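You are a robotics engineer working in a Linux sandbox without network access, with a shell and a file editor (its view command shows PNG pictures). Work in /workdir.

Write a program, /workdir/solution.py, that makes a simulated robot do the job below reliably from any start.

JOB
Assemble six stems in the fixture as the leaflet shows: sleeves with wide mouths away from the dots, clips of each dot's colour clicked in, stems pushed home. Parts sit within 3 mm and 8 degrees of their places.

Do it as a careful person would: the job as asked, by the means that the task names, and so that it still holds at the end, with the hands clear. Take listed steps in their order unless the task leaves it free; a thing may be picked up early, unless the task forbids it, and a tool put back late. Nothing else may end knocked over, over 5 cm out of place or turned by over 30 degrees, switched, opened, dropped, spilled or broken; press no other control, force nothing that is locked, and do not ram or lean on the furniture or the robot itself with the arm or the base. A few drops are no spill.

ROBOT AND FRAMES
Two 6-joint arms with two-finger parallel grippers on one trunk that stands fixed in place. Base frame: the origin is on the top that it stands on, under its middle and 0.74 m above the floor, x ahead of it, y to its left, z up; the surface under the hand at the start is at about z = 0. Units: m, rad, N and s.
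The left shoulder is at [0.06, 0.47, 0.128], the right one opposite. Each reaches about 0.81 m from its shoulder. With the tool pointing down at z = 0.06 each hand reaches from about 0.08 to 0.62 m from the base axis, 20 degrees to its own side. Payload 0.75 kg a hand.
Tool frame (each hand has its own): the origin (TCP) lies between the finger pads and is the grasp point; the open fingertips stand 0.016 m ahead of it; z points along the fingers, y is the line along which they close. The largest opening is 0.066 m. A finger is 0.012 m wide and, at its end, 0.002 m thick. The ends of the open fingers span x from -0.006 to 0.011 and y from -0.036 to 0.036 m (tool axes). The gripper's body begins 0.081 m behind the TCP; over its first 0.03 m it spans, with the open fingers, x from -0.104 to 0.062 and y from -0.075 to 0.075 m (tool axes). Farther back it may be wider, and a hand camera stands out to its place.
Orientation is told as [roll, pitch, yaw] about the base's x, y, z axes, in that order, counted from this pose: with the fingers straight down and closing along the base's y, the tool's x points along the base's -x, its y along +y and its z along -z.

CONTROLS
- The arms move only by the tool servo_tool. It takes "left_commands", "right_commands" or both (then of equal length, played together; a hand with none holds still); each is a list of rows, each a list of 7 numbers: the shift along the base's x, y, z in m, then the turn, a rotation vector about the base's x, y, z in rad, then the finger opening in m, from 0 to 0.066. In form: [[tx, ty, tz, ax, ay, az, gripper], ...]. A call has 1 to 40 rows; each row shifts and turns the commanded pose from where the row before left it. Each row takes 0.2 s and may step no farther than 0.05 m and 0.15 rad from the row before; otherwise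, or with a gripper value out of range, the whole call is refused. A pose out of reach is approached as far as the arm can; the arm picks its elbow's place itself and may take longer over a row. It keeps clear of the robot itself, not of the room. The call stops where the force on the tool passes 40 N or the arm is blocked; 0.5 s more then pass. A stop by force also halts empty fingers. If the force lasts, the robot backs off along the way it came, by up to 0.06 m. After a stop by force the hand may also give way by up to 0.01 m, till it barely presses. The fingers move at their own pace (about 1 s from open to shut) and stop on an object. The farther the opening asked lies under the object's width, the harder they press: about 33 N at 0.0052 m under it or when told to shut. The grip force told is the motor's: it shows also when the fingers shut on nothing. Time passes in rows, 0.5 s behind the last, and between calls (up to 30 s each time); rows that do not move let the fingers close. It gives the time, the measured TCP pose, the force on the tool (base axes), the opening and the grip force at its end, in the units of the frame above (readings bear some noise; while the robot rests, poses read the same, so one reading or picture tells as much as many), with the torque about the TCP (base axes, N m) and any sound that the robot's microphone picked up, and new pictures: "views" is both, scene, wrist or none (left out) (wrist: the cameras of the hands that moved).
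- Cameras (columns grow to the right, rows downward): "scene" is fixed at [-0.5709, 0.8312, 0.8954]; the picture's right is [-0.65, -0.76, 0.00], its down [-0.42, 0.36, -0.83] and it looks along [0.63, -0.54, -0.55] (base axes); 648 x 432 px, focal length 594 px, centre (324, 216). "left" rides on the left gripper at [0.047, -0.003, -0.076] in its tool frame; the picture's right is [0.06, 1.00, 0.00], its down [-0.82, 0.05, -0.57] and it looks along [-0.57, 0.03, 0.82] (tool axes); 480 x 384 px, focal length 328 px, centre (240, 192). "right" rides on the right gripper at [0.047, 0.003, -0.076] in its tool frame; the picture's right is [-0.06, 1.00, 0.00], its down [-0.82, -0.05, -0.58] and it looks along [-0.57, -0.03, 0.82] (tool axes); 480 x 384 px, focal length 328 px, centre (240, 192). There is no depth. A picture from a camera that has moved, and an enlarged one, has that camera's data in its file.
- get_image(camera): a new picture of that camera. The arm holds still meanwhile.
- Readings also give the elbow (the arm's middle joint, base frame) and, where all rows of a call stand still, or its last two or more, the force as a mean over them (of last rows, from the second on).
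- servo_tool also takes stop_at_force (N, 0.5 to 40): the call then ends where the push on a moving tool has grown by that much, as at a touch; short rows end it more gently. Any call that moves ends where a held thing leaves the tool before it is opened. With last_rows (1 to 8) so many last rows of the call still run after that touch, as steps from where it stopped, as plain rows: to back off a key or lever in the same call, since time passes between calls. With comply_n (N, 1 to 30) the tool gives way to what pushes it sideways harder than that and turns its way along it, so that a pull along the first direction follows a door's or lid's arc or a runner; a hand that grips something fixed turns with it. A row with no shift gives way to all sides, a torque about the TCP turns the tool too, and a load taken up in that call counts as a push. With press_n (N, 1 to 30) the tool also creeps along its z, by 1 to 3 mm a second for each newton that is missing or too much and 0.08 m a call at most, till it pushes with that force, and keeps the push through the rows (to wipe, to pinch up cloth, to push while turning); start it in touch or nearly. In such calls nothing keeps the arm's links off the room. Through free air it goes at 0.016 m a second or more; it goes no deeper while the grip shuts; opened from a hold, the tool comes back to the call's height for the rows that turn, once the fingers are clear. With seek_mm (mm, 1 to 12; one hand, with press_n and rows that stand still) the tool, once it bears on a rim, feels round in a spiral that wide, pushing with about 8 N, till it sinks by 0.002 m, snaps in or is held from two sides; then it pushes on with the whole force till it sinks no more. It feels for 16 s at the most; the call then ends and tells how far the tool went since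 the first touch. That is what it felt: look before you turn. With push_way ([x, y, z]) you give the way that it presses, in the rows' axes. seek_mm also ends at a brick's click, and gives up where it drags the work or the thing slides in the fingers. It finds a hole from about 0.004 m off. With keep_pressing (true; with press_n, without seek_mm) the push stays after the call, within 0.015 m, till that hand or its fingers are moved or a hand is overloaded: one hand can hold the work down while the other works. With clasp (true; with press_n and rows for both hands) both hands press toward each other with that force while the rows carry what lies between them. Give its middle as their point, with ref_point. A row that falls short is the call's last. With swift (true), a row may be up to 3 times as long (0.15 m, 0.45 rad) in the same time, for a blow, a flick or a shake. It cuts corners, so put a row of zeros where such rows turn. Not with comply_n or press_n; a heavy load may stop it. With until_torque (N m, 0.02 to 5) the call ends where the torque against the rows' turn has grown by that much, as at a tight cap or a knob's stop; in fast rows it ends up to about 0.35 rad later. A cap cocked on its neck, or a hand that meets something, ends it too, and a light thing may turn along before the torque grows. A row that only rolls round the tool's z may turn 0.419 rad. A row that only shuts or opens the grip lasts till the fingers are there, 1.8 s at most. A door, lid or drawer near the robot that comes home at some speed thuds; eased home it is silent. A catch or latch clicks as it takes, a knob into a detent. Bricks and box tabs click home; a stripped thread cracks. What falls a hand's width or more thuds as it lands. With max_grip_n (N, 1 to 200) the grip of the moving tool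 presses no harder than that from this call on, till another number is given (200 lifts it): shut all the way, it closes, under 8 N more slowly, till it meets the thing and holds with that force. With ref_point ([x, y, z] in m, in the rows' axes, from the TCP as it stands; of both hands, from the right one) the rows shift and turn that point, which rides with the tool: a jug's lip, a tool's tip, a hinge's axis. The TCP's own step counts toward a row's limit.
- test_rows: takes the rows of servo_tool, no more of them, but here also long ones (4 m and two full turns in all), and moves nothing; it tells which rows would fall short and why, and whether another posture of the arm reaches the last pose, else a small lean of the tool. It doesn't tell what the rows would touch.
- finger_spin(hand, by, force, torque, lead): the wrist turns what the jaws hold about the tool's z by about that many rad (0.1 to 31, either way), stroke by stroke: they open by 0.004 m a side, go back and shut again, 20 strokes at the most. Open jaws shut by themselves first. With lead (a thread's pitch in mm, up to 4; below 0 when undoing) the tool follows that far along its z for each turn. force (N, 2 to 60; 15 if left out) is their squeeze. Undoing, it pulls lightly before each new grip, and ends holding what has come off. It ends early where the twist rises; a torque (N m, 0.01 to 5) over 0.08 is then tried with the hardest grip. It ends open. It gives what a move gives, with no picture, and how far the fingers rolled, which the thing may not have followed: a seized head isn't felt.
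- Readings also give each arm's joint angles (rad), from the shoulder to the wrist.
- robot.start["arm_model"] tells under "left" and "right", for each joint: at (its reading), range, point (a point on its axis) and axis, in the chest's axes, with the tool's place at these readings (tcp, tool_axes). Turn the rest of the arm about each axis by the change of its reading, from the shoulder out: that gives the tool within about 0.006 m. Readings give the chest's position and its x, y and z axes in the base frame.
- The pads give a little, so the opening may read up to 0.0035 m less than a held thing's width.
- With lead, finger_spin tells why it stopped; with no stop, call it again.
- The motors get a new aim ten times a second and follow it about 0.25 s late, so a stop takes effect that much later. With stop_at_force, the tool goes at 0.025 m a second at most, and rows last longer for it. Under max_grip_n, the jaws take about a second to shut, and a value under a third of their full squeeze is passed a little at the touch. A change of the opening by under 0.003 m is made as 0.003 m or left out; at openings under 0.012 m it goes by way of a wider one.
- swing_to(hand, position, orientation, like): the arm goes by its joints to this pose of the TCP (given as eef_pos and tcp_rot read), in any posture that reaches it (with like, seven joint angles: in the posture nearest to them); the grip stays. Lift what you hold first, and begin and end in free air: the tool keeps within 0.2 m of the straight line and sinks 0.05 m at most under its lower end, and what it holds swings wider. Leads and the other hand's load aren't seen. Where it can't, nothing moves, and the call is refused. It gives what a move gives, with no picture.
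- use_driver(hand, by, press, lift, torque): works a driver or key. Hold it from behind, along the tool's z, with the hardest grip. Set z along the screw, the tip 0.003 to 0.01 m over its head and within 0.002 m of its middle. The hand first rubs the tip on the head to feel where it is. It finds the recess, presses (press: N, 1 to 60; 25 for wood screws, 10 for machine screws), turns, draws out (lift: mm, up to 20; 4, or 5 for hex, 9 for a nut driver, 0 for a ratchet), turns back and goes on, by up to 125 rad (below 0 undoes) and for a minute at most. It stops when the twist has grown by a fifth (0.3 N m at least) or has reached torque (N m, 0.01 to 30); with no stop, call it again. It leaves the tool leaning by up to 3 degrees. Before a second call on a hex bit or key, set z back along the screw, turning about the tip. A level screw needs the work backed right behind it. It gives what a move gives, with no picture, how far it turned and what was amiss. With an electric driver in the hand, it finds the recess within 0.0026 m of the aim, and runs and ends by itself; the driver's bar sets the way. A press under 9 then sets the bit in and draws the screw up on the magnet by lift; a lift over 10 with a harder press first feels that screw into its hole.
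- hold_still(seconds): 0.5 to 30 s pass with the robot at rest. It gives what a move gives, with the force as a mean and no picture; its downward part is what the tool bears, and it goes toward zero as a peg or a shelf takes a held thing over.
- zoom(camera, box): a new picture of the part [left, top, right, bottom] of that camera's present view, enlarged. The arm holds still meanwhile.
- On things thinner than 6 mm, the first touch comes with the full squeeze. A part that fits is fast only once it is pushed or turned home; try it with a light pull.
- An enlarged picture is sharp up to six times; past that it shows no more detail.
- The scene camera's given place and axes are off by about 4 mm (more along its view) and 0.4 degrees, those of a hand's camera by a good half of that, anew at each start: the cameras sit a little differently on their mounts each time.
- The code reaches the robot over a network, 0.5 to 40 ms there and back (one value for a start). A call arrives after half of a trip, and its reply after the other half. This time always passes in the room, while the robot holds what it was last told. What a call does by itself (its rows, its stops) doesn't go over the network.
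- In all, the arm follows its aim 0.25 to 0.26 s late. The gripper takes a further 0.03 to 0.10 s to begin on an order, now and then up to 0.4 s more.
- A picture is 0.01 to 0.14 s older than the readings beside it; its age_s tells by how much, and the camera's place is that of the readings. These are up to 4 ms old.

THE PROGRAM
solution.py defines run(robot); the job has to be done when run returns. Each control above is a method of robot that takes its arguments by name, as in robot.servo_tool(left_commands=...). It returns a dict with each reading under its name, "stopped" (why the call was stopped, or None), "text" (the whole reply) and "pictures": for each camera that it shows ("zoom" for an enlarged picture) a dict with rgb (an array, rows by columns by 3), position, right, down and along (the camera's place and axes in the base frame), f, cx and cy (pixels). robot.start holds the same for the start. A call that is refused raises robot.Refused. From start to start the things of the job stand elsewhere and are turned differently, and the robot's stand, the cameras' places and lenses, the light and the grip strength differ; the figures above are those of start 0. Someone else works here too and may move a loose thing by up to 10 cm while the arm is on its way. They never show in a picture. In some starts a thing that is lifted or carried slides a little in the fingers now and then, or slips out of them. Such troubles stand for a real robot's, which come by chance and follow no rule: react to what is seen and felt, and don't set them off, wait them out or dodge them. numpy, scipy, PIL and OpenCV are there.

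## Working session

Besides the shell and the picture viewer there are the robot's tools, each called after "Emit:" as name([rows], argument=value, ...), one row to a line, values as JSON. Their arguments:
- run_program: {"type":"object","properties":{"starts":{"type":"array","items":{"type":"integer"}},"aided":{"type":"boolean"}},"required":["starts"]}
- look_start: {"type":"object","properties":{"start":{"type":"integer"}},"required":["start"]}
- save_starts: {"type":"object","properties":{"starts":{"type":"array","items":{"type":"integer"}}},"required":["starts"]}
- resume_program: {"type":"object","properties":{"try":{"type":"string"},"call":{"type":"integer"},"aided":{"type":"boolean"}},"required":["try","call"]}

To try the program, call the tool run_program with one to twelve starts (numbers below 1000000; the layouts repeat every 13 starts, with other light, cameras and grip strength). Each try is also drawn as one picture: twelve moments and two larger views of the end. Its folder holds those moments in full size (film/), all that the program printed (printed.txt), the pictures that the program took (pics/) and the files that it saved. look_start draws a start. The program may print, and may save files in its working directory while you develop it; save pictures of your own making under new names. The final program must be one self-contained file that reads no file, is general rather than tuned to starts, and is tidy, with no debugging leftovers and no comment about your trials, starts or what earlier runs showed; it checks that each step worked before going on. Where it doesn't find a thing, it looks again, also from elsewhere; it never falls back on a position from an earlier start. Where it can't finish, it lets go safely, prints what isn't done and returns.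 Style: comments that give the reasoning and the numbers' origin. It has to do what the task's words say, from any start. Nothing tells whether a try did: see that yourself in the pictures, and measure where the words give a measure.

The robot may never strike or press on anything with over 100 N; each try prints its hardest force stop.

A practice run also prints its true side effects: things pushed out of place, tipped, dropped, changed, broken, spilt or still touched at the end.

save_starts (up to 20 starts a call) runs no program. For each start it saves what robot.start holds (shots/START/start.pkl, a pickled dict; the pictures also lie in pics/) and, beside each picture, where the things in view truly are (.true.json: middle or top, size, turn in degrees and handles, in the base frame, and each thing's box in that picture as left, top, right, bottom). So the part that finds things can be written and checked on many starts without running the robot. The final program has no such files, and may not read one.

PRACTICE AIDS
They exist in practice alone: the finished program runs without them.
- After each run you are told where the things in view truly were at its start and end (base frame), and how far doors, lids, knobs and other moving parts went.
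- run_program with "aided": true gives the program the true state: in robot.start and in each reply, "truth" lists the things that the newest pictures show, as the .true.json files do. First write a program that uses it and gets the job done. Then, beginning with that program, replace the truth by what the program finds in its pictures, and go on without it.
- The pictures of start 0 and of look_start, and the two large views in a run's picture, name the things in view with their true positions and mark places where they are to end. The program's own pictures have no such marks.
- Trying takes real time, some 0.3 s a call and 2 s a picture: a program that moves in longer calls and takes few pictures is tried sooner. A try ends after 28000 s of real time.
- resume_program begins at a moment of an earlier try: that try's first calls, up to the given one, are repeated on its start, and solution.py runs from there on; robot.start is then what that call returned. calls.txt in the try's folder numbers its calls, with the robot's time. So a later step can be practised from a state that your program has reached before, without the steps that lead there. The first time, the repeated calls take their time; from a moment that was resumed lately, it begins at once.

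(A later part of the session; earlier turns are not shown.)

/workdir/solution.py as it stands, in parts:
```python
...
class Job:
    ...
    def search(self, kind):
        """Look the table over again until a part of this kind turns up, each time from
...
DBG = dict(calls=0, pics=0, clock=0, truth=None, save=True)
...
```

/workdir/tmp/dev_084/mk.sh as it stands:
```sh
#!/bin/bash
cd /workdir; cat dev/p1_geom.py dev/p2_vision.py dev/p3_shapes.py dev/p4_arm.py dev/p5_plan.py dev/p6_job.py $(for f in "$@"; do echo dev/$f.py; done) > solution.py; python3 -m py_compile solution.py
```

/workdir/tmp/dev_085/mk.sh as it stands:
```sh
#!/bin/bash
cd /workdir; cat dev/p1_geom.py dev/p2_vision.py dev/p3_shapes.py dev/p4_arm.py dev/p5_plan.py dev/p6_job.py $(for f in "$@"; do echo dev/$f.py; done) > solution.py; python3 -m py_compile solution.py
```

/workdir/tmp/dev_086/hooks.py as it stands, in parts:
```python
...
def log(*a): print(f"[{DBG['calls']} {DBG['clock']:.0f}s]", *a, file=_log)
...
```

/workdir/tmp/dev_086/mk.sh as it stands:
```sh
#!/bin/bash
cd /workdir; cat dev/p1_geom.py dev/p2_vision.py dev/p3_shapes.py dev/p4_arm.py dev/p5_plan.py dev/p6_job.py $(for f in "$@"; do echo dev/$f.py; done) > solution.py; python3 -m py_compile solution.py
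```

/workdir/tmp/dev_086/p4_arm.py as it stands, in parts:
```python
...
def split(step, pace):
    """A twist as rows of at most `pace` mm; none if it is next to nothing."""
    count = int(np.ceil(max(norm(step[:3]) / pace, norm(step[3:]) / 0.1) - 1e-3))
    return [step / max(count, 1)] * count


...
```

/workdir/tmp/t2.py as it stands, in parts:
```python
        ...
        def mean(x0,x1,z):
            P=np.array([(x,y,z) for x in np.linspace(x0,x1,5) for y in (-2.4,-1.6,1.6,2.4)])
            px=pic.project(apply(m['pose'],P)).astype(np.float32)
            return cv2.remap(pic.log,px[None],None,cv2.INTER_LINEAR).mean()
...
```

```bash
cd /workdir; grep -v "   match" runs/086_start415/log.txt | grep -A150 -m1 "does not sit" | cut -c1-170 | grep -v "^\[[0-9]* [0-9]*s\]   [lr] [0-9]* \[.*g\(0\|42\|66\)  ->" | head -110
```

```text
[270 470s] MISHAP the sleeve does not sit in its cradle
[271 472s]   go (72.6,1.8,98.7|-2.0,23.3,-92.0) off [-0.2  0.3  0.6]
[271 472s]  CHOSE ('sleeve', '(74.0,0.4,43.8|25.2,-0.6,-90.7)', 'left', 1.8, '(4.6,-0.0,-4.6|0.0,16.0,180.0)', 'square')
[272 477s]   go (23.9,-436.6,199.1|-0.0,-0.1,-1.2) off [1.8 0.1 5.7]
[273 481s]   go (52.3,12.5,90.0|-26.2,15.1,82.3) off [-3.4  2.2 -9.8]
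[274 481s]   located (74.7,1.0,43.7|26.4,-1.2,-90.5) score 0.64 hand (48.8,14.8,80.3|-24.3,11.9,83.5)
[275 491s]   go (64.0,5.2,65.3|-27.4,15.5,82.2) off [ 1.4 -0.8  5. ]
[276 491s]   located (74.5,0.9,44.1|24.3,-1.2,-91.2) score 0.59 hand (65.4,4.5,70.2|-28.0,16.2,82.3)
[277 493s]   go (70.1,1.0,53.9|-25.3,15.7,82.0) off [ 1.3  3.4 -4.6]
[278 494s]   go (72.8,-1.1,47.8|-25.3,15.7,82.0) off [ 1.5  0.2 -0.3]
[279 495s]   go (72.8,-1.1,47.5|-24.9,15.7,82.1) off [ 0.6 -2.8  0.8]
[280 496s]   go (72.8,-1.1,48.3|-24.9,15.6,82.1) off [-0.7 -0.1  0.3]
[281 497s]   go (76.3,-3.8,39.9|-25.3,15.7,82.0) off [ 0.2 -1.9  6.4]
[282 498s]   go (76.3,-3.8,39.9|-25.6,15.8,82.0) off [ 1.5 -1.4  5.5]
[283 499s] MISHAP the fingers don't get down beside the sleeve
[284 501s]   go (57.4,11.0,90.0|-26.1,16.5,82.1) off [-2.7 -0.1 -7.3]
[284 501s]  CHOSE ('sleeve', '(74.5,0.9,44.1|24.3,-1.2,-91.2)', 'left', 2.0, '(4.6,0.0,-4.6|0.0,-16.0,0.0)', 'square')
[285 507s]   go (54.0,13.5,90.0|25.3,-15.7,-98.0) off [-2.5 -1.6  1.5]
[286 507s]   located (74.1,1.0,43.8|23.7,0.4,-90.5) score 0.65 hand (51.4,11.9,91.5|23.2,-13.6,-97.1)
[287 521s]   go (64.4,4.6,66.0|24.5,-14.2,-97.1) off [1.7 0.6 2.6]
[288 521s]   located (74.5,0.7,43.9|24.4,-0.0,-90.4) score 0.67 hand (66.0,5.3,68.6|25.0,-14.3,-97.1)
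[289 522s]   go (70.1,0.5,53.7|25.3,-14.5,-97.2) off [-1.4  0.5 -2.2]
[290 524s]   go (72.8,-1.5,47.6|25.3,-14.5,-97.2) off [-0.2  0.4  0. ]
[291 525s]   go (76.4,-4.0,39.7|25.3,-14.5,-97.2) off [ 2.8 -0.4  3.1]
[292 526s]   go (76.4,-4.0,39.7|25.1,-14.7,-97.2) off [ 2.7 -0.4  2. ]
[293 527s]   go (76.4,-4.0,39.7|24.7,-15.1,-97.4) off [ 2.3 -0.1  1.6]
[294 528s]   go (76.4,-4.0,39.7|24.5,-15.3,-97.5) off [2.5 1.2 0.7]
[295 529s]   go (76.4,-4.0,40.4|24.5,-15.3,-97.5) off [ 2.6  1.7 -0. ]
[296 530s]   l 1 [0. 0. 0.] g0 {'max_grip_n': 200} -> [433.5  -1.4  52.2] F [6.2, -4.4, 6.9] w27.9 
[297 532s]   go (75.0,-1.7,53.7|24.4,-14.6,-97.5) off [ -0.3   0.4 -12.3]
[298 533s]   go (53.6,12.0,90.0|25.3,-14.5,-97.2) off [-10.4  -1.8   2.3]
[299 535s]   go (77.0,57.3,86.9|-0.0,-22.2,-90.0) off [1.8 0.2 1.8]
[300 535s]   held (-0.6,-0.0,6.3|0.0,16.2,0.0) -> (-0.8,0.1,4.6|0.3,-15.2,-2.6)
[300 535s]   located (0.0,0.0,0.0|0.0,0.0,0.0) score 0.78 hand (78.6,57.1,88.5|0.1,-21.9,-89.0)
[300 535s] MISHAP the left arm can't reach
[301 537s]   go (78.6,57.6,90.0|0.1,-21.9,-89.0) off [-0.4 -1.5 -0.9]
[301 537s] MISHAP the left arm finds no free way
[302 565s]   go (78.2,56.6,90.0|0.0,-22.1,-89.0) off [ 1.6 -0.6  5.7]
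[302 565s]   VIA sleeve (79.8,56.0,95.7|0.6,-22.6,-89.0) (79.8,56.0,125.7|0.6,-22.6,-89.0)
[303 567s]   go (79.8,56.0,125.7|0.6,-22.6,-89.0) off [-0.2 -1.1 -5.3]
[304 569s]   go (114.6,143.5,55.0|0.4,15.2,-89.8) off [-1.9  1.1  2.4]
[305 571s]   go (114.8,151.1,27.2|0.4,15.2,-89.8) off [-0.8 -0.7  0.4]
[306 572s]   go (114.9,156.3,16.4|0.4,15.2,-89.8) off [-0.6 -0.5  2. ]
[307 573s]   go (114.9,156.3,11.4|0.4,15.2,-89.8) off [ 0.9 -0.6  1.3]
[308 574s]   go (114.9,156.3,8.4|0.5,15.2,-89.8) off [0.8 0.6 1.4]
[309 575s]   go (114.9,156.3,8.4|0.6,14.9,-89.8) off [0.4 1.2 0.2]
[311 577s]   l 1 [0. 0. 0.] g42 {'max_grip_n': 200} -> [480.9 150.3  24. ] F [1.0, -1.4, 0.5] w42.4 
[312 579s]   go (114.4,148.3,37.8|0.4,15.0,-89.8) off [ 3.5 -2.8 13. ]
[312 579s]  CHOSE ('sleeve', '(115.0,155.8,12.5|0.0,0.0,-92.4)', 'left', 0.0, '(4.6,-0.0,-4.6|0.0,16.0,180.0)', 'square')
[313 585s]   go (115.8,174.7,90.0|0.0,16.0,87.6) off [ -0.8   0.6 -12.3]
[314 585s]   located (116.6,155.5,12.5|0.1,-0.1,-90.7) score 0.67 hand (114.9,175.2,78.0|2.5,14.1,88.1)
[315 589s]   go (116.7,159.2,36.7|-0.0,16.0,89.3) off [0.3 0.4 1.1]
[316 589s]   located (117.0,155.5,12.5|0.1,-0.0,-90.7) score 0.64 hand (116.9,159.6,37.9|0.2,15.8,89.2)
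[317 590s]   go (117.0,155.3,23.3|0.0,16.0,89.3) off [ 0.4  1.4 -0.8]
[318 591s]   go (117.0,153.3,16.5|0.0,16.0,89.3) off [ 0.2 -2.7  1. ]
[319 592s]   go (117.0,153.3,17.5|-0.2,15.5,89.3) off [-1.4 -0.1 -0.8]
[320 594s]   go (117.0,150.9,7.9|0.0,16.0,89.3) off [-0.7  1.1 -0.2]
[321 595s]   l 1 [0. 0. 0.] g0 {'max_grip_n': 200} -> [479.9 160.3  18.4] F [-0.8, 0.8, 2.6] w27.9 
[322 596s]   go (116.0,150.9,22.7|0.0,16.0,89.1) off [ 0.9 -1.1 -0. ]
[323 598s]   go (117.3,174.4,90.0|0.0,16.0,89.3) off [ 2.  -0.  -1.2]
[323 598s]   VIA sleeve (119.2,174.4,88.8|0.1,15.6,89.2) (119.2,174.4,118.8|0.1,15.6,89.2)
[324 599s]   go (119.2,174.4,118.8|0.1,15.6,89.2) off [ 1.5 -1.1  1.5]
[325 601s]   go (67.0,-25.3,87.3|0.0,22.0,90.0) off [-1.3 -3.5 -4.2]
[326 601s]   held (2.9,0.0,6.8|0.0,16.0,-180.0) -> (1.7,-0.0,6.6|-0.1,15.6,179.9)
[326 601s]   located (0.0,0.0,0.0|0.0,0.0,0.0) score 0.84 hand (65.9,-29.4,83.0|-0.6,21.8,90.3)
[327 604s]   go (72.5,-14.0,64.0|-0.1,21.6,90.1) off [ 3.9  4.  -1.8]
[328 605s]   go (72.5,-10.5,55.0|-0.1,21.6,90.1) off [ 0.1  0.6 -0.7]
[329 606s]   go (72.5,-7.0,48.0|-0.1,21.6,90.1) off [-1.3 -0.5  0.7]
[330 608s]   go (72.5,-1.5,42.0|-0.1,21.6,90.1) off [-1.1 -2.2  2.5]
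[331 609s]   lean [-0.  2. -4.] (71.5,-3.6,44.2|-0.6,22.1,89.6)
[332 610s]   lean [-0.  2. -4.] (71.1,-3.8,42.2|-0.7,22.2,89.4)
[333 611s]   lean [-0.  2. -4.] (70.8,-3.9,40.1|-0.7,21.9,89.3)
[334 612s]   lean [-0.  2. -4.] (71.4,-3.5,38.0|-0.7,21.8,89.5)
[336 614s]   l 1 [0. 0. 0.] g42 {'max_grip_n': 200} -> [434.9   7.8  47.1] F [-2.0, 2.7, -0.9] w42.0 
[337 616s]   go (71.0,7.8,64.4|-0.5,21.7,89.6) off [-0.   0.3 -0.3]
[338 617s]   go (66.5,4.4,90.0|-0.5,21.7,89.7) off [ 1.2 -2.2  3. ]
[339 617s]   located (0.0,0.0,0.0|0.0,0.0,0.0) score 0.81 hand (67.8,2.2,93.1|-0.6,21.8,89.5)
[339 617s]   located (71.7,0.1,41.9|0.4,-0.6,-90.1) score 0.67 hand (67.8,2.2,93.1|-0.6,21.8,89.5)
[339 617s] CHECKPOINT sleeve5 339
[339 617s] STEP sleeve 5 real 1056s
[339 617s]  CHOSE ('sleeve', '(-161.6,-440.2,12.5|0.0,0.0,-68.1)', 'right', 4.6, '(41.0,-1.9,-5.7|18.0,0.0,180.0)', 'SHUNT')
[340 624s]   go (33.1,425.5,200.3|-0.0,-0.1,-0.6) off [ 4.4 -1.6 12.2]
[341 628s]   go (-122.9,-468.9,90.0|18.0,0.0,111.9) off [-1.2  0.8  6.2]
[342 628s]   located (-157.9,-442.2,12.4|-0.0,-0.1,-68.4) score 0.67 hand (-124.0,-468.2,97.0|19.1,-2.0,110.7)
[343 632s]   go (-135.9,-477.6,35.3|18.0,0.0,111.6) off [-0.4  1.7  0.1]
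[344 632s]   located (-157.8,-442.4,12.4|0.0,-0.0,-68.5) score 0.67 hand (-136.3,-475.9,35.8|18.2,-0.2,112.0)
[345 634s]   r 4 [ -3.7  -3.6 -13.9] g36  -> [ 231.3 -472.9   41.4] F [0.6, 0.7, 2.9] w35.9 
[345 634s]   go (-139.9,-479.5,22.0|18.0,-0.0,111.5) off [ 0.2  1.1 -0.1]
[346 635s]   r 2 [-2.1 -1.8 -6.6] g36  -> [ 228.7 -476.1   34.4] F [2.7, -0.5, 0.3] w35.9 
[346 635s]   go (-141.9,-480.3,15.4|18.0,-0.0,111.5) off [-0.6 -1.4 -0.4]
[347 636s]   r 3 [0.5 1.5 0. ] g36  -> [ 228.3 -475.4   34.2] F [0.1, 0.1, 1.6] w35.9 
[347 636s]   go (-141.9,-480.3,14.9|18.0,-0.3,111.4) off [-1.  -0.7 -0.2]
```

```bash
cd /workdir; grep -v "   match" runs/086_start413/log.txt | grep -B30 -A25 -m1 "get down beside" | cut -c1-170 | grep -v "^\[[0-9]* [0-9]*s\]   [lr] [0-9]* \[.*g\(0\|42\|66\)  ->" | head -60; for s in runs/086_start*; do grep -c "located (.*score" $s/log.txt >/dev/null; done; python3 - <<'E'
import glob,re
n=0;tot=0
for f in sorted(glob.glob('/workdir/runs/086_start*/log.txt')):
    t=open(f).read()
    for seg in t.split('STEP ')[1:]:
        if seg.startswith('clip'):
            k=len(re.findall(r'  held \(',seg)); tot+=1
            if k!=1: print(f[19:27],seg[:6],k,'MISHAP' in seg)
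print(tot)
E
```

```text
[442 715s]   go (-123.3,-284.6,7.1|-0.0,28.0,129.8) off [ 0.4 -0.1  1.2]
[443 716s]   go (-123.3,-284.6,4.1|0.0,27.9,129.8) off [ 0.4 -0.2  0.2]
[445 718s]   r 1 [0. 0. 0.] g24 {'max_grip_n': 200} -> [ 234.2 -269.1   17.5] F [-0.9, -0.7, -0.2] w23.5 
[446 719s]   r 5 [-8.6 13.2 29.7] g24  -> [ 226.3 -260.5   43.4] F [0.7, -1.0, -5.3] w23.5 
[446 719s]   go (-132.4,-274.4,30.6|0.1,27.9,129.5) off [ 0.5 -2.3 -0.8]
[446 719s]  CHOSE ('blue clip', '(-125.0,-282.6,3.5|0.0,0.0,-50.2)', 'right', 1.3, '(-1.4,0.0,-0.6|0.0,16.0,0.0)', 'square')
[447 721s]   go (-151.5,-251.0,90.0|0.7,28.2,128.8) off [ 1.8  0.7 -2.4]
[448 728s]   go (-109.9,-300.7,90.0|0.0,16.0,-50.2) off [-1.   2.6  3.3]
[449 728s]   located (-124.4,-283.3,3.5|0.0,0.1,-50.5) score 0.64 hand (-110.9,-298.1,93.1|-2.6,14.9,-50.6)
[450 731s]   go (-120.1,-288.6,31.7|0.0,16.0,-50.5) off [ 1.5 -4.  -0.1]
[451 731s]   located (-124.3,-283.1,3.5|0.2,-0.1,-50.3) score 0.71 hand (-118.5,-292.6,31.9|-0.5,16.2,-51.4)
[452 732s]   r 3 [ -4.    7.5 -13.5] g24  -> [ 246.1 -288.2   31.2] F [1.1, -0.2, 3.0] w24.1 
[452 732s]   go (-122.3,-285.4,18.3|-0.0,16.0,-50.3) off [-1.   1.3 -0.6]
[453 733s]   r 2 [-0.3  0.2 -6.2] g24  -> [ 245.1 -287.4   24.3] F [0.1, 1.7, 2.5] w24.1 
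[453 733s]   go (-123.6,-283.9,11.5|-0.0,16.0,-50.3) off [-0.7  0.7 -0.7]
[454 734s]   r 3 [-1.   1.3 -7.9] g24  -> [ 245.5 -285.3   17.1] F [0.9, 1.4, 3.5] w24.1 
[454 734s]   go (-125.2,-282.0,2.9|-0.0,16.0,-50.3) off [1.4 0.8 0.7]
[455 735s]   r 3 [-2.  -1.3 -0. ] g24  -> [ 241.  -286.8   15.2] F [-0.7, -1.6, 1.3] w24.1 
[455 735s]   go (-125.2,-282.0,3.6|-0.4,16.3,-50.3) off [-3.3 -0.8 -1.9]
[456 736s]   r 3 [3.9 1.  0. ] g24  -> [ 241.5 -286.4   15. ] F [0.6, -1.1, 7.3] w23.2 
[456 736s]   go (-125.2,-282.0,1.8|-0.0,15.8,-50.3) off [-2.7 -0.5 -0.3]
[457 738s]   r 3 [7.  3.6 7.5] g24  -> [ 246.  -284.5   17.6] F [-0.5, 0.2, -4.8] w24.1 
[457 738s]   go (-125.2,-282.0,2.9|0.1,15.6,-50.3) off [2.1 1.4 1. ]
[458 739s]   r 3 [-2.7 -1.7  0. ] g24  -> [ 244.5 -285.4   19.2] F [-0.9, -0.5, -2.9] w24.1 
[458 739s]   go (-125.2,-282.0,3.9|0.0,15.4,-50.3) off [0.5 0.5 1.6]
[458 739s] MISHAP the fingers don't get down beside the blue clip
[459 741s]   r 7 [ 16.1 -18.6  85. ] g24  -> [ 259.4 -303.3  101. ] F [-0.2, 1.0, -5.1] w24.1 
[459 741s]   go (-110.1,-299.8,90.0|0.3,15.5,-50.5) off [-0.7  1.  -2.8]
[460 743s]   go (-180.5,-168.7,156.8|0.0,0.0,-60.0) off [ 6.7 -0.7 -5.6]
[462 743s]  known [('red clip', [-211, -207], -80, 0, 0.7), ('stem', [-13, 214], -87, 0, 0.75), ('stem', [127, 267], -86, 0, 0.76), ('stem', [60, 274], -78, 0, 0.77), ('s
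[462 743s]  CHOSE ('blue clip', '(-124.7,-283.2,3.5|0.0,0.0,-50.5)', 'right', 1.6, '(-2.0,0.0,-0.0|0.0,23.0,0.0)', 'square')
[463 748s]   go (-102.6,-310.0,90.0|0.0,23.0,-50.5) off [-1.6  1.7  6.1]
[464 748s]   located (-124.6,-283.5,3.5|-0.3,0.0,-51.3) score 0.67 hand (-104.3,-308.3,96.0|0.3,24.3,-51.2)
[465 751s]   go (-118.5,-291.1,31.1|0.0,23.0,-51.3) off [ 0.2 -1.7  0.3]
[466 751s]   located (-124.5,-283.1,3.5|0.2,0.1,-50.2) score 0.66 hand (-118.3,-292.9,31.0|0.2,23.0,-51.2)
[467 752s]   r 3 [ -3.3   6.8 -12.8] g24  -> [ 249.  -292.2   30.1] F [1.0, -0.1, 3.0] w24.2 
[467 752s]   go (-121.7,-286.4,18.2|0.0,23.0,-50.2) off [ 0.8  0.6 -0.2]
[468 753s]   r 2 [-2.7  1.6 -6.1] g24  -> [ 245.8 -290.2   24.5] F [2.4, -0.3, 2.8] w24.2 
[468 753s]   go (-123.5,-284.3,11.7|0.0,23.0,-50.2) off [-0.5  0.3  0.4]
[469 754s]   r 3 [-1.9  2.4 -8.9] g24  -> [ 245.1 -287.4   14.7] F [0.8, 0.0, 3.4] w24.2 
[469 754s]   go (-125.7,-281.6,3.5|0.0,23.0,-50.2) off [ 1.2  0.4 -0.9]
[470 756s]   r 1 [0. 0. 0.] g0 {'max_grip_n': 8} -> [ 243.8 -287.3   14.3] F [-0.5, -1.5, 3.4] w10.9 
[471 757s]   go (-125.9,-281.1,18.3|0.0,23.4,-49.7) off [-3.   0.   0.3]
[472 759s]   go (-102.2,-309.8,90.0|0.0,23.0,-50.2) off [ 0.1  2.2 -0.4]
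[473 762s]   go (21.0,26.1,89.1|0.5,23.4,-90.1) off [  6.4  -2.7 -10.6]
tart402/ clip 0 2 False
tart402/ clip 2 2 False
tart402/ clip 4 2 False
tart414/ clip 5 2 False
tart417/ clip 2 2 False
tart419/ clip 5 2 True
tart421/ clip 5 2 False
72
```

```bash
cd /workdir; cat tmp/seats.py; python3 tmp/seats.py 080 083 084 085 086 | cut -c1-220 | tail -60
```

```text
import re, sys, glob
def num(s): return [float(x) for x in re.findall(r'-?\d+\.?\d*', s)]
for f in sorted(sum([glob.glob(f'runs/{a}_start*/log.txt') for a in sys.argv[1:]], [])):
    L = [l.rstrip() for l in open(f) if '   match' not in l]
    i = 0
    while i < len(L):
        if re.search(r'lean \[[ -]*0\. +[12]\. +-4\.\]', L[i]):
            # find the go before
            j = i
            while ' go (' not in L[j]: j -= 1
            g = num(L[j].split(' go ')[1]); side = L[i-1].split(']', 1)[1].split()[0]
            seq = [(g[6], -2.5 - g[7], 5 + g[8])]
            k = i
            while k < len(L) and (' lean ' in L[k] or (k + 1 < len(L) and ' lean ' in L[k + 1])):
                if ' lean ' in L[k]:
                    h = num(L[k].split('(')[-1]); seq.append((h[0] - g[0], -2.5 - (h[1] - g[1]), 5 + h[2] - g[2]))
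                k += 1
            out = next((l.split(']', 1)[1].strip() for l in L[k:] if 'MISHAP' in l or 'STEP' in l), 'end')
            w = re.findall(r' w([\d.]+)', L[k-2])
            print(f[5:17], L[j].split()[0], side, f'x{g[0]:.0f} p{g[4]:.0f}', ' '.join(f'({a:.1f},{b:.1f},{c:.1f})' for a, b, c in seq), w, out[:50] if 'MISHAP' in out else '')
            i = k
        i += 1
086_start413 [290 r x23 p10 (1.2,-0.5,6.3) (1.0,-0.6,3.6) (1.2,-0.8,0.4) ['27.9'] 
086_start413 [314 r x71 p16 (1.3,-0.6,7.3) (1.0,-1.1,2.8) (0.9,-1.1,1.0) (0.8,-1.2,0.9) ['27.9'] 
086_start413 [339 r x119 p24 (0.3,0.2,5.4) (0.1,-0.8,2.2) (0.0,-1.0,0.7) ['27.9'] 
086_start414 [104 r x-121 p-6 (0.2,-0.9,6.4) (0.1,-0.7,5.6) (0.1,-0.9,0.6) ['27.9'] 
086_start414 [207 r x-73 p-6 (0.5,-0.4,6.4) (0.7,-0.4,3.7) (0.6,-0.4,0.3) ['27.9'] 
086_start414 [230 r x-24 p5 (0.5,-0.1,5.5) (0.4,0.1,4.8) (0.5,0.0,0.3) ['27.9'] 
086_start414 [256 r x24 p1 (0.3,-0.1,5.7) (0.0,0.0,0.7) ['27.9'] 
086_start414 [278 r x71 p-11 (0.5,0.4,5.5) (0.3,0.1,1.9) (0.8,0.2,-0.1) ['27.9'] 
086_start414 [301 r x119 p17 (0.1,1.0,5.4) (-0.5,0.7,1.3) (0.3,-0.4,0.8) ['27.9'] 
086_start415 [82 l x-119 p2 (-0.5,-0.6,6.5) (-0.5,-0.5,5.2) (-0.5,-0.6,-0.2) ['27.9'] 
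086_start415 [188 r x-73 p-6 (0.1,-0.5,6.2) (-0.1,-0.5,3.2) (0.2,-0.5,0.9) ['27.9'] 
086_start415 [211 r x-25 p2 (0.0,-0.6,7.5) (0.4,-0.6,3.3) (0.3,-0.4,2.0) (0.3,-0.3,2.0) ['27.4'] 
086_start415 [235 r x23 p10 (0.5,-0.1,6.5) (0.5,-0.6,4.6) (0.4,-0.5,1.8) (0.5,-0.5,1.7) ['27.9'] 
086_start415 [261 r x72 p24 (1.5,-0.8,5.4) (2.3,-0.9,3.1) (2.4,-0.8,3.1) (2.3,-0.7,3.1) (2.3,-0.6,3.1) ['24.3'] MISHAP the sleeve does not sit in its cradle
086_start415 [330 l x72 p22 (-1.1,-0.3,7.5) (-1.0,-0.4,7.2) (-1.4,-0.2,5.2) (-1.7,-0.1,3.1) (-1.1,-0.5,1.0) ['27.9'] 
086_start415 [417 r x119 p23 (0.5,-1.5,8.1) (0.5,-1.0,5.7) (0.7,-1.2,1.1) (0.7,-0.7,0.2) ['27.9'] 
086_start416 [90 l x-120 p35 (0.7,-0.2,7.6) (0.8,-0.1,6.3) (0.3,-0.1,3.3) (0.2,-0.5,0.8) ['28.1'] 
086_start416 [202 r x-72 p5 (1.0,0.0,5.8) (1.3,0.0,2.7) (1.4,-0.1,0.7) ['24.9'] MISHAP the sleeve does not sit in its cradle
086_start416 [226 r x-72 p-1 (1.8,-0.4,5.6) (1.8,-0.3,4.3) (1.5,-0.1,0.3) ['27.8'] 
086_start416 [249 r x-25 p2 (1.1,0.7,6.7) (1.0,-0.4,4.2) (0.7,-0.3,1.5) (0.8,-0.5,0.5) ['28.1'] 
086_start416 [274 r x23 p10 (0.9,-0.6,7.2) (1.5,-0.4,2.9) (1.4,-0.5,0.9) ['28.1'] 
086_start416 [298 r x72 p18 (1.7,-0.5,6.0) (1.5,-0.3,3.2) (1.6,-0.4,0.3) ['28.1'] 
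086_start416 [343 r x119 p24 (1.2,-0.6,6.8) (1.5,-0.7,1.2) (1.6,-0.7,1.0) ['28.1'] 
086_start417 [89 r x-121 p5 (0.3,-0.3,5.9) (0.5,-0.3,1.9) (0.6,-0.4,1.0) ['28.2'] 
086_start417 [196 r x-73 p5 (0.3,0.0,5.9) (0.4,0.0,2.2) (0.5,-0.2,0.9) ['28.2'] 
086_start417 [223 r x-24 p2 (0.1,-0.6,6.2) (0.3,-0.6,0.9) ['28.2'] 
086_start417 [245 r x23 p10 (0.3,-0.4,6.5) (0.2,-0.4,2.9) (0.3,-0.6,0.6) ['28.2'] 
086_start417 [270 r x71 p24 (1.3,-0.9,7.0) (1.4,-0.8,5.0) (1.3,-0.9,1.1) (1.4,-0.9,1.0) ['28.2'] 
086_start417 [354 r x119 p23 (0.2,-0.7,6.5) (0.4,-0.7,6.6) (0.2,-0.4,1.4) (0.1,-0.6,0.6) ['28.2'] 
086_start418 [86 r x-120 p6 (0.3,0.0,4.8) (0.5,0.3,2.0) (0.6,0.2,0.3) ['27.8'] 
086_start418 [239 r x-72 p16 (1.6,-1.2,6.5) (1.7,-1.3,2.4) (1.6,-1.3,1.5) (1.6,-1.3,1.4) ['27.8'] 
086_start418 [263 r x-24 p-3 (0.4,0.2,5.3) (0.5,0.2,5.2) (0.3,-0.1,1.1) (0.3,0.0,-0.1) ['27.8'] 
086_start418 [287 r x23 p2 (0.6,-0.4,6.3) (1.0,-0.2,3.3) (1.0,-0.3,-0.1) ['27.8'] 
086_start418 [311 r x72 p-11 (0.5,0.1,5.4) (0.6,0.2,3.3) (0.7,-0.1,0.1) ['27.8'] 
086_start418 [336 r x119 p16 (0.8,-0.8,8.0) (1.0,-1.0,4.0) (1.0,-0.9,1.6) (1.1,-1.0,1.4) ['27.8'] 
086_start419 [83 r x-121 p-6 (0.3,-0.7,6.0) (0.3,-0.8,4.9) (0.4,-0.7,-0.2) ['28.0'] 
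086_start419 [192 r x-72 p5 (-0.4,-0.4,6.4) (-0.4,-0.3,1.7) (-0.3,-0.4,1.6) ['27.4'] 
086_start419 [215 r x-25 p2 (-0.0,-0.3,6.6) (0.0,-0.8,5.2) (-0.1,-0.9,1.0) (-0.3,-0.8,-0.1) ['28.0'] 
086_start419 [239 r x23 p10 (0.8,-0.7,6.5) (0.9,-0.8,3.6) (0.8,-0.7,0.3) ['28.0'] 
086_start419 [263 r x71 p16 (0.5,-1.0,7.6) (0.8,-0.9,5.9) (0.4,-0.9,1.0) (0.5,-1.0,1.0) ['28.0'] 
086_start419 [309 r x119 p24 (1.2,-0.7,6.5) (1.3,-0.6,2.1) (1.2,-0.7,0.5) ['28.0'] 
086_start420 [83 r x-121 p-2 (0.5,-0.3,5.2) (0.8,-0.3,4.1) (0.6,-0.5,0.2) ['28.0'] 
086_start420 [197 r x-73 p-6 (-0.1,-1.1,6.5) (0.3,-0.8,4.1) (0.2,-0.9,0.2) ['28.0'] 
086_start420 [221 r x-24 p5 (-0.2,-0.5,7.3) (0.2,-0.2,5.0) (0.2,-0.4,0.5) ['28.0'] 
086_start420 [244 r x24 p-3 (0.5,-0.1,6.4) (0.4,-0.2,4.2) (0.4,-0.4,0.6) ['28.0'] 
086_start420 [268 r x72 p10 (1.3,-1.0,6.3) (1.3,-1.1,5.8) (0.7,-1.0,-0.1) ['28.0'] 
086_start420 [313 r x119 p17 (0.8,-1.1,6.1) (1.3,-1.1,4.5) (0.7,-1.0,0.1) ['28.0'] 
086_start421 [85 r x-120 p-17 (0.0,0.0,7.0) (0.6,0.0,2.8) (0.7,0.1,1.8) (0.8,0.1,1.7) ['27.8'] 
086_start421 [190 r x-72 p-11 (1.2,0.7,5.1) (1.7,0.9,1.9) (1.8,0.9,1.9) ['27.4'] MISHAP the sleeve does not sit in its cradle
086_start421 [215 l x-71 p-6 (-0.0,-0.8,8.7) (-0.4,-0.6,7.8) (-0.5,-0.7,7.4) (-0.4,-1.2,1.9) (-1.0,-1.6,0.8) ['27.8'] 
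086_start421 [242 r x-25 p-6 (0.4,-0.5,6.4) (0.5,-0.4,4.3) (0.7,-0.4,0.6) ['27.8'] 
086_start421 [265 r x24 p-3 (0.6,-0.3,5.8) (0.3,-0.1,2.4) (0.5,0.1,0.6) ['27.8'] 
086_start421 [288 r x71 p10 (0.7,0.6,6.8) (0.5,-0.3,3.0) (0.5,-0.3,1.6) (0.5,-0.1,0.6) ['27.8'] 
086_start421 [318 r x118 p17 (1.8,-0.9,6.5) (2.6,-0.9,2.7) (2.7,-0.8,1.4) (2.6,-0.9,1.3) ['27.8'] 
086_start428 [80 l x-120 p2 (-0.3,-0.6,7.6) (-0.4,-0.4,7.1) (-0.4,-0.5,6.8) (-0.7,-0.6,2.6) (-0.8,-0.7,1.1) ['28.0'] 
086_start428 [192 r x-72 p-7 (1.1,-1.5,6.9) (1.3,-1.4,2.5) (1.3,-1.4,2.4) ['27.2'] 
086_start428 [219 r x-24 p2 (0.9,-0.7,6.1) (0.8,-0.4,5.2) (1.1,-0.6,0.1) ['28.0'] 
086_start428 [242 r x23 p10 (0.4,-0.5,7.2) (0.4,-0.4,4.2) (0.3,-0.3,1.7) (0.4,-0.5,0.9) ['28.0'] 
086_start428 [267 r x71 p24 (1.2,-0.9,7.5) (1.3,-0.4,3.5) (1.0,-0.4,0.1) ['28.0'] 
086_start428 [310 r x119 p23 (1.2,-1.0,6.7) (1.6,-0.9,1.5) (1.6,-1.0,1.3) ['27.2'] 
```

```bash
cd /workdir; python3 tmp/seats.py 083 084 085 086 > tmp/seats.txt; wc -l tmp/seats.txt; grep MISHAP tmp/seats.txt | cut -c1-220; python3 - <<'E'
import re,numpy as np
rows=[]
for l in open('/workdir/tmp/seats.txt'):
    t=[tuple(map(float,x.split(','))) for x in re.findall(r'\(([^)]*)\)',l)]
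    p=l.split(); rows.append((p[2],int(p[3][1:]),t[0][0],t[-1][0],t[-1][2],'does not sit' in l or 'caught' in l))
for side in 'rl':
  for x in (-120,-72,-24,24,72,120):
    B=[r for r in rows if r[0]==side and abs(r[1]-x)<10]
    if B: A=np.array([r[2:5] for r in B]); print(side,x,len(B),sum(r[5] for r in B),A.mean(0).round(2),A.std(0).round(2))
E
```

```text
304 tmp/seats.txt
083_start246 [334 r x120 p23 (1.6,-2.1,8.7) (1.9,-1.4,6.8) (1.5,-0.7,0.9) ['27.2'] MISHAP the sleeve does not sit in its cradle
083_start323 [106 r x-121 p-6 (0.6,-0.8,6.5) (0.6,-0.8,5.4) (0.6,-0.5,1.9) (0.6,-0.8,-0.2) ['27.9'] MISHAP the right arm did not get there
083_start323 [139 r x-124 p25 (5.9,-9.4,26.6) (6.0,-10.6,26.6) (5.9,-11.0,26.5) (5.8,-11.1,26.5) (5.8,-11.3,26.5) ['24.3'] MISHAP the sleeve is caught on the posts
083_start323 [186 r x-121 p10 (1.6,-8.3,24.4) (1.7,-8.4,24.3) (2.0,-9.5,24.3) (1.7,-11.9,23.9) (1.8,-12.8,23.0) ['28.1'] MISHAP the sleeve is caught on the posts
083_start323 [205 r x-122 p6 (2.6,-9.6,24.6) (2.4,-10.9,24.1) (2.4,-11.1,24.0) (2.6,-11.8,24.1) (2.8,-12.5,23.7) ['27.9'] MISHAP the sleeve is caught on the posts
083_start323 [245 r x-122 p-18 (3.2,-6.2,24.0) (3.1,-7.4,23.8) (3.2,-7.8,23.4) (3.2,-8.7,20.6) (3.2,-8.8,20.6) ['27.9'] MISHAP the sleeve is caught on the posts
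083_start323 [264 r x-122 p-15 (2.8,-11.1,24.9) (3.0,-11.3,24.8) (3.9,-12.3,17.4) (3.9,-12.8,17.4) (2.9,-13.4,15.0) ['24.8'] MISHAP the sleeve is caught on the posts
083_start323 [302 r x-122 p5 (2.6,-5.0,24.0) (2.9,-6.8,24.0) (3.4,-7.3,22.6) (3.0,-9.2,12.8) (2.7,-10.1,13.0) ['24.8'] MISHAP the sleeve is caught on the posts
083_start323 [345 r x-122 p-2 (2.6,-5.4,24.0) (2.6,-6.8,24.1) (2.7,-7.5,23.8) (2.8,-10.1,21.5) (2.2,-11.0,10.0) ['21.9'] MISHAP the sleeve is caught on the posts
083_start338 [277 r x71 p16 (1.3,-1.0,8.3) (1.8,-0.7,3.8) (2.0,-0.9,3.6) (1.9,-0.9,3.6) (1.8,-1.0,3.4) ['27.0'] MISHAP the sleeve does not sit in its cradle
084_start314 [258 r x23 p2 (0.6,-0.7,6.3) (0.4,-0.7,1.9) (0.5,-0.8,1.4) (0.6,-0.5,0.5) ['27.9'] MISHAP INJECTED after _fgo<let_go<fit_sleeve<attem
084_start315 [211 r x-72 p5 (0.9,-0.4,5.6) (1.1,-0.7,1.7) (1.1,-0.7,0.2) ['28.1'] MISHAP INJECTED before _fgo<look_at<fit_sleeve<att
084_start319 [210 r x-73 p-6 (0.4,-0.4,6.1) (0.4,-0.5,5.7) (0.2,-0.3,0.6) ['28.1'] MISHAP INJECTED before _fgo<look_at<fit_sleeve<att
084_start319 [233 r x-24 p5 (-0.1,0.3,6.2) (0.8,0.4,2.1) (0.8,0.4,2.0) ['27.5'] MISHAP INJECTED before _fgo<look_at<fit_sleeve<att
085_start408 [285 r x120 p16 (1.1,-1.0,8.7) (0.8,-0.9,2.9) (0.9,-0.8,2.7) ['27.4'] MISHAP the sleeve does not sit in its cradle
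085_start408 [316 r x119 p-24 (0.4,-0.1,6.9) (-0.1,-0.2,0.9) ['24.5'] MISHAP the sleeve does not sit in its cradle
085_start409 [124 l x-119 p18 (0.3,-0.5,7.3) (-0.2,-0.5,4.3) (-0.1,-0.7,0.8) ['27.7'] MISHAP the sleeve does not sit in its cradle
085_start409 [380 r x119 p16 (1.1,-1.3,8.0) (1.5,-1.4,6.9) (0.9,-1.2,2.0) (0.8,-1.5,1.8) ['27.6'] MISHAP the sleeve does not sit in its cradle
085_start410 [286 r x71 p9 (0.9,-0.4,5.8) (0.9,-0.4,2.3) (0.9,-0.4,2.2) ['27.4'] MISHAP the sleeve does not sit in its cradle
086_start413 [82 r x-120 p6 (0.3,-0.8,5.9) (0.0,-0.7,1.9) (0.2,-0.8,1.6) ['26.9'] MISHAP the sleeve does not sit in its cradle
086_start413 [108 l x-119 p-6 (-1.1,-0.3,8.6) (-1.5,-0.2,8.3) (-1.9,-0.1,5.3) (-2.0,-0.5,2.2) (-1.8,-1.0,1.1) ['27.7'] MISHAP the sleeve does not sit in its cradle
086_start415 [261 r x72 p24 (1.5,-0.8,5.4) (2.3,-0.9,3.1) (2.4,-0.8,3.1) (2.3,-0.7,3.1) (2.3,-0.6,3.1) ['24.3'] MISHAP the sleeve does not sit in its cradle
086_start416 [202 r x-72 p5 (1.0,0.0,5.8) (1.3,0.0,2.7) (1.4,-0.1,0.7) ['24.9'] MISHAP the sleeve does not sit in its cradle
086_start421 [190 r x-72 p-11 (1.2,0.7,5.1) (1.7,0.9,1.9) (1.8,0.9,1.9) ['27.4'] MISHAP the sleeve does not sit in its cradle
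r -120 44 8 [0.84 0.96 3.21] [1.14 1.1  7.19]
r -72 48 2 [0.57 0.66 0.43] [0.52 0.55 0.69]
r -24 47 0 [0.49 0.6  0.44] [0.46 0.5  0.55]
r 24 47 0 [0.63 0.75 0.56] [0.41 0.47 0.56]
r 72 49 3 [0.87 0.96 0.54] [0.46 0.53 0.79]
r 120 49 4 [0.8  0.84 0.54] [0.61 0.61 0.71]
l -120 14 2 [-0.1  -0.37  0.81] [0.57 0.74 0.41]
l -72 2 0 [-0.05 -0.75  0.75] [0.05 0.25 0.05]
l -24 1 0 [-0.7 -0.9 -0.4] [0. 0. 0.]
l 72 1 0 [-1.1 -1.1  1. ] [0. 0. 0.]
l 120 2 0 [-1.   -0.8   0.15] [0.1  0.3  0.35]
```

```bash
cd /workdir; dev/mk.sh; wc -l solution.py; awk 'length>130{print FILENAME": "FNR": "length}' solution.py; python3 - <<'E'
import ast,re,collections
src=open('/workdir/solution.py').read(); t=ast.parse(src)
defs=[]
for n in ast.walk(t):
    if isinstance(n,(ast.FunctionDef,ast.ClassDef)): defs.append(n.name)
for n in t.body:
    if isinstance(n,ast.Assign):
        for x in ast.walk(n.targets[0]):
            if isinstance(x,ast.Name): defs.append(x.id)
    if isinstance(n,(ast.Import,ast.ImportFrom)):
        defs+= [a.asname or a.name for a in n.names]
words=collections.Counter(re.findall(r'\w+',src))
print([d for d in defs if words[d]<2 and not d.startswith('__')])
attrs=collections.Counter(n.attr for n in ast.walk(t) if isinstance(n,ast.Attribute) and isinstance(n.ctx,ast.Load))
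print({n.attr for n in ast.walk(t) if isinstance(n,ast.Attribute) and isinstance(n.ctx,ast.Store) and not attrs[n.attr]})
print([l for l in src.split('\n') if re.search(r'\b(trial|start \d|runs?\b.*showed|earlier run|debug|open\()',l)])
E
cat dev/p2_vision.py
```

```text
2213 solution.py
[]
set()
[]

# ----------------------------------------------------------------------------- pictures

FAINT = 0.03        # a slope of 3 % per pixel is half believed to be an edge: thrice the grain

# Colours as log(red / green), log(blue / green). They lie at least 0.28 apart, and a
# camera's cast shifts them by less than 0.1.
PALETTE = {"grey": (0, -0.03), "table": (-0.2, -0.22), "wood": (0.24, -0.36), "orange": (0.6, -0.66),
           "red": (0.75, -0.1), "green": (-0.52, -0.44), "blue": (-0.33, 0.42)}


class Picture:
    """A hand camera's picture. Points given to it are in the camera's own frame."""

    def __init__(self, data):
        self.rgb = np.asarray(data["rgb"])
        self.f = data["f"]
        self.centre = np.array([data["cx"], data["cy"]]) - 0.5
        self.size = np.array(self.rgb.shape[1::-1])
        # In logarithms a contrast does not depend on how bright the light is; the offset
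        # keeps the grain of dark parts from counting as contrast.
        self.log = cv2.GaussianBlur(np.log(self.rgb.astype(np.float32) + 20), (0, 0), 0.7)
        self.free = np.ones(self.rgb.shape[:2], np.uint8)
        self._maps = self._colours = None

    def project(self, points):
        return points[..., :2] / np.maximum(points[..., 2:], 1) * self.f + self.centre

    def cover(self, polygon):
        """Leave out what lies behind this polygon, and 3 px of blur round it."""
        corners = np.round(self.project(polygon)).astype(np.int32)
        cv2.fillPoly(self.free, [corners], 0)
        cv2.polylines(self.free, [corners], True, 0, 6)

    def without(self, points):
        """A copy that leaves out the hull of these points."""
        rest = copy(self)
        rest.free = self.free.copy()
        rest.cover(points[cv2.convexHull(np.float32(self.project(points)), returnPoints=False)[:, 0]])
        return rest

    def shows(self, pixels):
        i = np.clip(np.round(pixels).astype(int), 0, self.size - 1)
        return (i > 2).all(-1) & (i < self.size - 3).all(-1) & (self.free[i[..., 1], i[..., 0]] > 0)

    def colours(self):
        """For each pixel, the index of the nearest colour of the palette."""
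        if self._colours is None:
            log = np.log(cv2.GaussianBlur(self.rgb.astype(np.float32), (0, 0), 1.0) + 10)
            tint = log[..., [0, 2]] - log[..., 1:2]
            self._colours = ((tint[:, :, None] - np.float32(list(PALETTE.values()))) ** 2).sum(3).argmin(2)
        return self._colours

    def share(self, colour, points):
        """What share of these points shows this colour; 0 if hardly any is in view."""
        pixels = self.project(points)
        u, v = np.round(pixels[self.shows(pixels)]).astype(int).T
        return float(np.mean(self.colours()[v, u] == list(PALETTE).index(colour))) if len(u) > len(points) / 4 else 0.0

    def overlap(self, colour, pixels):
        """Intersection over union of these pixels' hull and this colour's patch round it."""
        hull = cv2.convexHull(np.float32(pixels))[:, 0]
        middle = (hull.min(0) + hull.max(0)) / 2
        outlines = (np.int32(np.round(middle + scale * (hull - middle))) for scale in (1, 2))
        inner, outer = (cv2.fillPoly(np.zeros_like(self.free), [outline], 1) & self.free for outline in outlines)
        patch = outer & (self.colours() == list(PALETTE).index(colour))
        return (inner & patch).sum() / ((inner | patch).sum() + 1)

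    def patches(self, camera, colour, length, width, height):
        """Poses in the world, best first, where a level rectangle of this size has this
        colour and its surroundings have not. Which end is which is left open."""
        like = self.colours() == list(PALETTE).index(colour)
        layers = np.dstack([like * self.free, self.free]).astype(np.float32)
        distance = (height - camera[2, 3]) / camera[2, 2]
        cell = max(distance / 200, min(width / 6, 5))
        count = int(2.2 * distance / cell)
        lens = np.array([[self.f, 0, self.centre[0]], [0, self.f, self.centre[1]], [0, 0, 1]])
        margin = min(0.45 * width + 2, 10)
        boxes = [(int((length + m) / cell) | 1, int((width + m) / cell) | 1) for m in (0, 2 * margin, 4 * margin)]
        found = []
        for yaw in np.linspace(0, np.pi, int(np.clip(2.5 * length / width, 16, 72)), endpoint=False):
            plane = shift(*apply(camera, (0, 0, distance))) @ turn(z=yaw) @ shift(-count * cell / 2, -count * cell / 2)
            warp = lens @ (inv(camera) @ plane)[:3, [0, 1, 3]] * [cell, cell, 1]
            flat = cv2.warpPerspective(layers, warp, (count, count), flags=cv2.WARP_INVERSE_MAP | cv2.INTER_LINEAR)
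            inner, middle, outer = (cv2.boxFilter(flat, -1, box, normalize=False, borderType=cv2.BORDER_CONSTANT)
                                    for box in boxes)
            ring, in_view = outer - middle, inner[..., 1] / np.prod(boxes[0])
            score = (inner[..., 0] / (inner[..., 1] + 1e-3) - ring[..., 0] / (ring[..., 1] + 1e-3)) * np.sqrt(np.abs(in_view))
            score = cv2.GaussianBlur(score * (in_view > 0.5), (0, 0), 0.6)
            for v, u in np.argwhere((score > 0.45) & (score >= cv2.dilate(score, np.ones(boxes[0][::-1])))):
                found.append((score[v, u], plane @ shift(u * cell, v * cell)))
        kept = []
        for _, T in sorted(found, key=lambda item: -item[0]):
            if not any((np.abs(apply(inv(other), T[:3, 3])[:2]) < (0.6 * length, width + 4)).all() for other in kept):
                kept.append(T)
        return kept

    def edge_maps(self):
        """For eight directions, how surely each pixel lies on an edge with that normal."""
        if self._maps is None:
            gx, gy = cv2.Sobel(self.log, -1, 1, 0) / 8, cv2.Sobel(self.log, -1, 0, 1) / 8
            xx, xy, yy = (gx * gx).mean(2), (gx * gy).mean(2), (gy * gy).mean(2)
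            self._maps = []
            for a in np.arange(8) * np.pi / 4:
                swing = (xx - yy) / 2 * np.float32(np.cos(a)) + xy * np.float32(np.sin(a))
                across, along = (np.sqrt(np.maximum((xx + yy) / 2 + s * swing, 0)) for s in (1, -1))
                excess = np.maximum(across - along, 0) ** 2
                self._maps.append(excess / (excess + np.float32(FAINT ** 2)) * self.free)
        return self._maps

    def nearest_edges(self, pixels, normals, sigma):
        """How far along each normal the likeliest edge lies, and how likely it is."""
        reach = np.ceil(2.5 * sigma) + 1
        steps = np.arange(-reach - 1, reach + 1.01, 0.5)
        line = pixels[:, None] + normals[:, None] * steps[:, None]
        beside = normals[:, None, ::-1] * [-1, 1]
        profile = sum(cv2.remap(self.log, (line + s * beside).astype(np.float32), None, cv2.INTER_LINEAR,
                                borderMode=cv2.BORDER_REPLICATE) for s in (-1.5, 0, 1.5)) / 3
        slope = np.sqrt((((profile[:, 4:] - profile[:, :-4]) / 2) ** 2).mean(2))
        before, here, after = slope[:, :-2], slope[:, 1:-1], slope[:, 2:]
        offsets = steps[3:-3] + 0.25 * (before - after) / np.minimum(before - 2 * here + after, -1e-9)
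        peaks = (here >= before) & (here > after) & (here > FAINT / 3) & self.shows(line[:, 3:-3])
        likely = peaks * here ** 2 / (here ** 2 + FAINT ** 2) * np.exp(-0.5 * (offsets / sigma).clip(-9, 9) ** 2)
        best = np.arange(len(pixels)), likely.argmax(1)
        return np.where(likely[best] > 0, offsets[best], 0), likely[best]


class Match:
    """Fits a shape's edges to a picture, starting from a guess of its pose in the camera.

    The guess comes with a covariance along the shape's own axes. Blockers are other things
    (shape, pose in the camera) that may hide parts of it. Afterwards `pose` is the result,
    `information` what the picture alone tells about it, `score` the share of the edges in
    view that are there, `seen` their number and `whole` their share of all that face the camera."""

    def __init__(self, picture, shape, guess, covariance, blockers=()):
        self.picture, self.shape, self.blockers = picture, shape, blockers
        self.guess, self.covariance = guess, covariance
        self.pose, self.information = guess, np.zeros((6, 6))
        self.score, self.seen, self.whole, self.merit = 0.0, 0, 0.0, -np.inf
        for start, sigma in self._starts():
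            self._refine(start, sigma)

    def _unblocked(self, points):
        keep = points[:, 2] > 20
        for shape, place in self.blockers:
            keep &= ~shape.hides(apply(inv(place), points), inv(place)[:3, 3], 0.7)
        return keep

    def _view(self, T):
        """The edge points in sight: pixels, normals, and the pixels' derivatives by a twist."""
        edges = self.shape.edges(inv(T)[:3, 3])
        edges = edges[self._unblocked(apply(T, edges[:, :3]))]
        points = apply(T, edges[:, :3])
        pixels = self.picture.project(points)
        lens = np.concatenate([np.tile(np.eye(2), (len(points), 1, 1)), -points[:, :2, None] / points[:, 2:, None]], 2)
        by_shift = lens @ T[:3, :3] * (self.picture.f / points[:, 2, None, None])
        tangents = (by_shift @ edges[:, 3:, None])[..., 0]
        normals = tangents[:, ::-1] * [1, -1] / (np.linalg.norm(tangents, axis=1, keepdims=True) + 1e-9)
        return pixels, normals, np.concatenate([by_shift, np.cross(edges[:, None, :3], by_shift)], 2)

    def _starts(self):
        """Where the guess is looser than an edge search can span, try a grid of poses within
        2.5 sigma, each at every shift in the picture, and start from the best few."""
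        pixels, normals, slopes = self._view(self.guess)
        inside = self.picture.shows(pixels)
        if inside.sum() < 10:
            return []
        root = np.linalg.cholesky(self.covariance)
        slopes = slopes[inside] @ root
        across = (normals[inside, None] @ slopes)[:, 0]
        if norm(across) / np.sqrt(len(across)) < 1.2:
            return [(self.guess, 2.0)]
        shifting = slopes.mean(0)
        others = np.linalg.svd(shifting)[2][2:].T
        _, sizes, modes = np.linalg.svd(across @ others / np.sqrt(len(across)), full_matrices=False)
        pitch = 2.0
        while np.prod(2 * np.floor(2.5 * sizes / pitch) + 1) > 130:
            pitch *= 1.1
        axes = [np.arange(-np.floor(2.5 * s / pitch), np.floor(2.5 * s / pitch) + 1) * pitch / max(s, 1e-9) for s in sizes]
        grid = np.stack(np.meshgrid(*axes), -1).reshape(-1, 4)
        grid = grid[np.linalg.norm(grid, axis=1) < 3] @ modes @ others.T
        reach = int(min(3 * np.linalg.norm(shifting, axis=1).max() + 2, 60))
        maps = [np.pad(cv2.GaussianBlur(m, (0, 0), 0.5 * pitch), 2 * reach) for m in self.picture.edge_maps()]
        moves = np.stack(np.meshgrid(*[np.arange(-reach, reach + 1)] * 2), -1) @ np.linalg.pinv(shifting).T
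        found = []
        for deviation in grid:
            pixels, normals, _ = self._view(self.guess @ untwist(root @ deviation))
            kinds = np.round(np.arctan2(normals[:, 1], normals[:, 0]) * 8 / np.pi).astype(int) % 8
            close = ((pixels > -reach) & (pixels < self.picture.size + reach - 1)).all(1)
            stride = close.sum() // 250 + 1
            votes = np.zeros(moves.shape[:2], np.float32)
            for (u, v), kind in zip(np.round(pixels[close][::stride]).astype(int) + reach, kinds[close][::stride]):
                votes += maps[kind][v:v + 2 * reach + 1, u:u + 2 * reach + 1]
            votes *= stride * np.exp(-0.01 * ((moves + deviation) ** 2).sum(2))
            best = np.unravel_index(votes.argmax(), votes.shape)
            found.append((votes[best], deviation + moves[best]))
        found.sort(key=lambda item: -item[0])
        return [(self.guess @ untwist(root @ deviation), 1.2 * pitch) for _, deviation in found[:4]]

    def _refine(self, T, first_sigma):
        """Gauss-Newton steps on the edges' offsets, with an ever narrower search."""
        # A seventh unknown is how many pixels fatter shade and blur make the thing look,
        # lest that be taken for its being nearer.
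        stiffness, fat = block_diag(np.linalg.inv(self.covariance), 1 / 0.5 ** 2), 0.0
        for sigma in np.r_[np.geomspace(first_sigma, 1.0, 6), 1.0, 1.0]:
            outline, normals, slopes = self._view(T)
            inside = self.picture.shows(outline)
            if inside.sum() < 10:
                return
            pixels, normals = outline[inside], normals[inside]
            outward = np.sign(((pixels - pixels.mean(0)) * normals).sum(1))
            offsets, likely = self.picture.nearest_edges(pixels + fat * outward[:, None] * normals, normals, sigma)
            rows = np.c_[(normals[:, None] @ slopes[inside])[:, 0], outward]
            deviation, step = np.r_[twist(inv(self.guess) @ T), fat], np.zeros(7)
            # Neighbouring points err alike, so together they count as 40 at most, of 0.4 px each.
            trust = likely * min(1, 40 / len(rows)) / 0.4 ** 2
            for _ in range(3):
                weights = trust / (1 + ((offsets - rows @ step) / (0.7 * sigma)) ** 2)
                normal = rows.T * weights @ rows
                step = np.linalg.solve(normal + stiffness, rows.T @ (weights * offsets) - stiffness @ deviation)
            T, fat = T @ untwist(step[:6]), fat + step[6]
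        information = normal[:6, :6] - np.outer(normal[6, :6], normal[6, :6]) / (normal[6, 6] + stiffness[6, 6])
        # A long thing may be fitted to a shadow, but then the table shows through it.
        core = apply(T, self.shape.core)
        score, weight = likely.mean() * (1 - self.picture.share("table", core[self._unblocked(core)])), len(likely)
        # A clip's edges are much the same from all sides, so its colour has to decide.
        # Glare may wash out half of it, though.
        if self.shape.faces:
            share, shading = self._likeness(T)
            score *= min(1, 2 * share)
            weight = self.picture.overlap(self.shape.colour, outline) ** 3 * (max(share, 0.5) * shading) ** 2
        merit = weight * score ** 2 * np.exp(-0.005 * deviation @ stiffness @ deviation)
        if merit > self.merit:
            self.pose, self.information, self.merit = T, information, merit
            self.score, self.seen, self.whole = score, len(likely), inside.mean()

    def _likeness(self, T):
        """From 0 to 1, how well the colour of the faces in sight fits, and how well their shades."""
        eye, samples, misfits = inv(T)[:3, 3], [], []
        for normal, face in self.shape.faces:
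            points = apply(T, face[:, :3])
            pixels = self.picture.project(points)
            keep = self.picture.shows(pixels) & self._unblocked(points)
            if normal @ eye > 0.45 * norm(eye) and keep.sum() > 3:
                u, v = np.round(pixels[keep]).astype(int).T
                misfit = self.picture.log[v, u].mean(1) - face[keep, 3]
                samples += list(points[keep])
                misfits += list(misfit - misfit.mean())
        if not samples:
            return 0.0, 0.0
        # Shadows and gloss alone make a misfit of about 0.15.
        return self.picture.share(self.shape.colour, np.array(samples)), 1 / (1 + (max(np.std(misfits) - 0.15, 0) / 0.2) ** 2)
```

```bash
cd /workdir; cp solution.py tmp/final_b.py; grep -c "DBG\|pickle" solution.py; ls runs | sed 's/.*start//' | sort -un | awk '$1>=429' | head
```

```text
0
```

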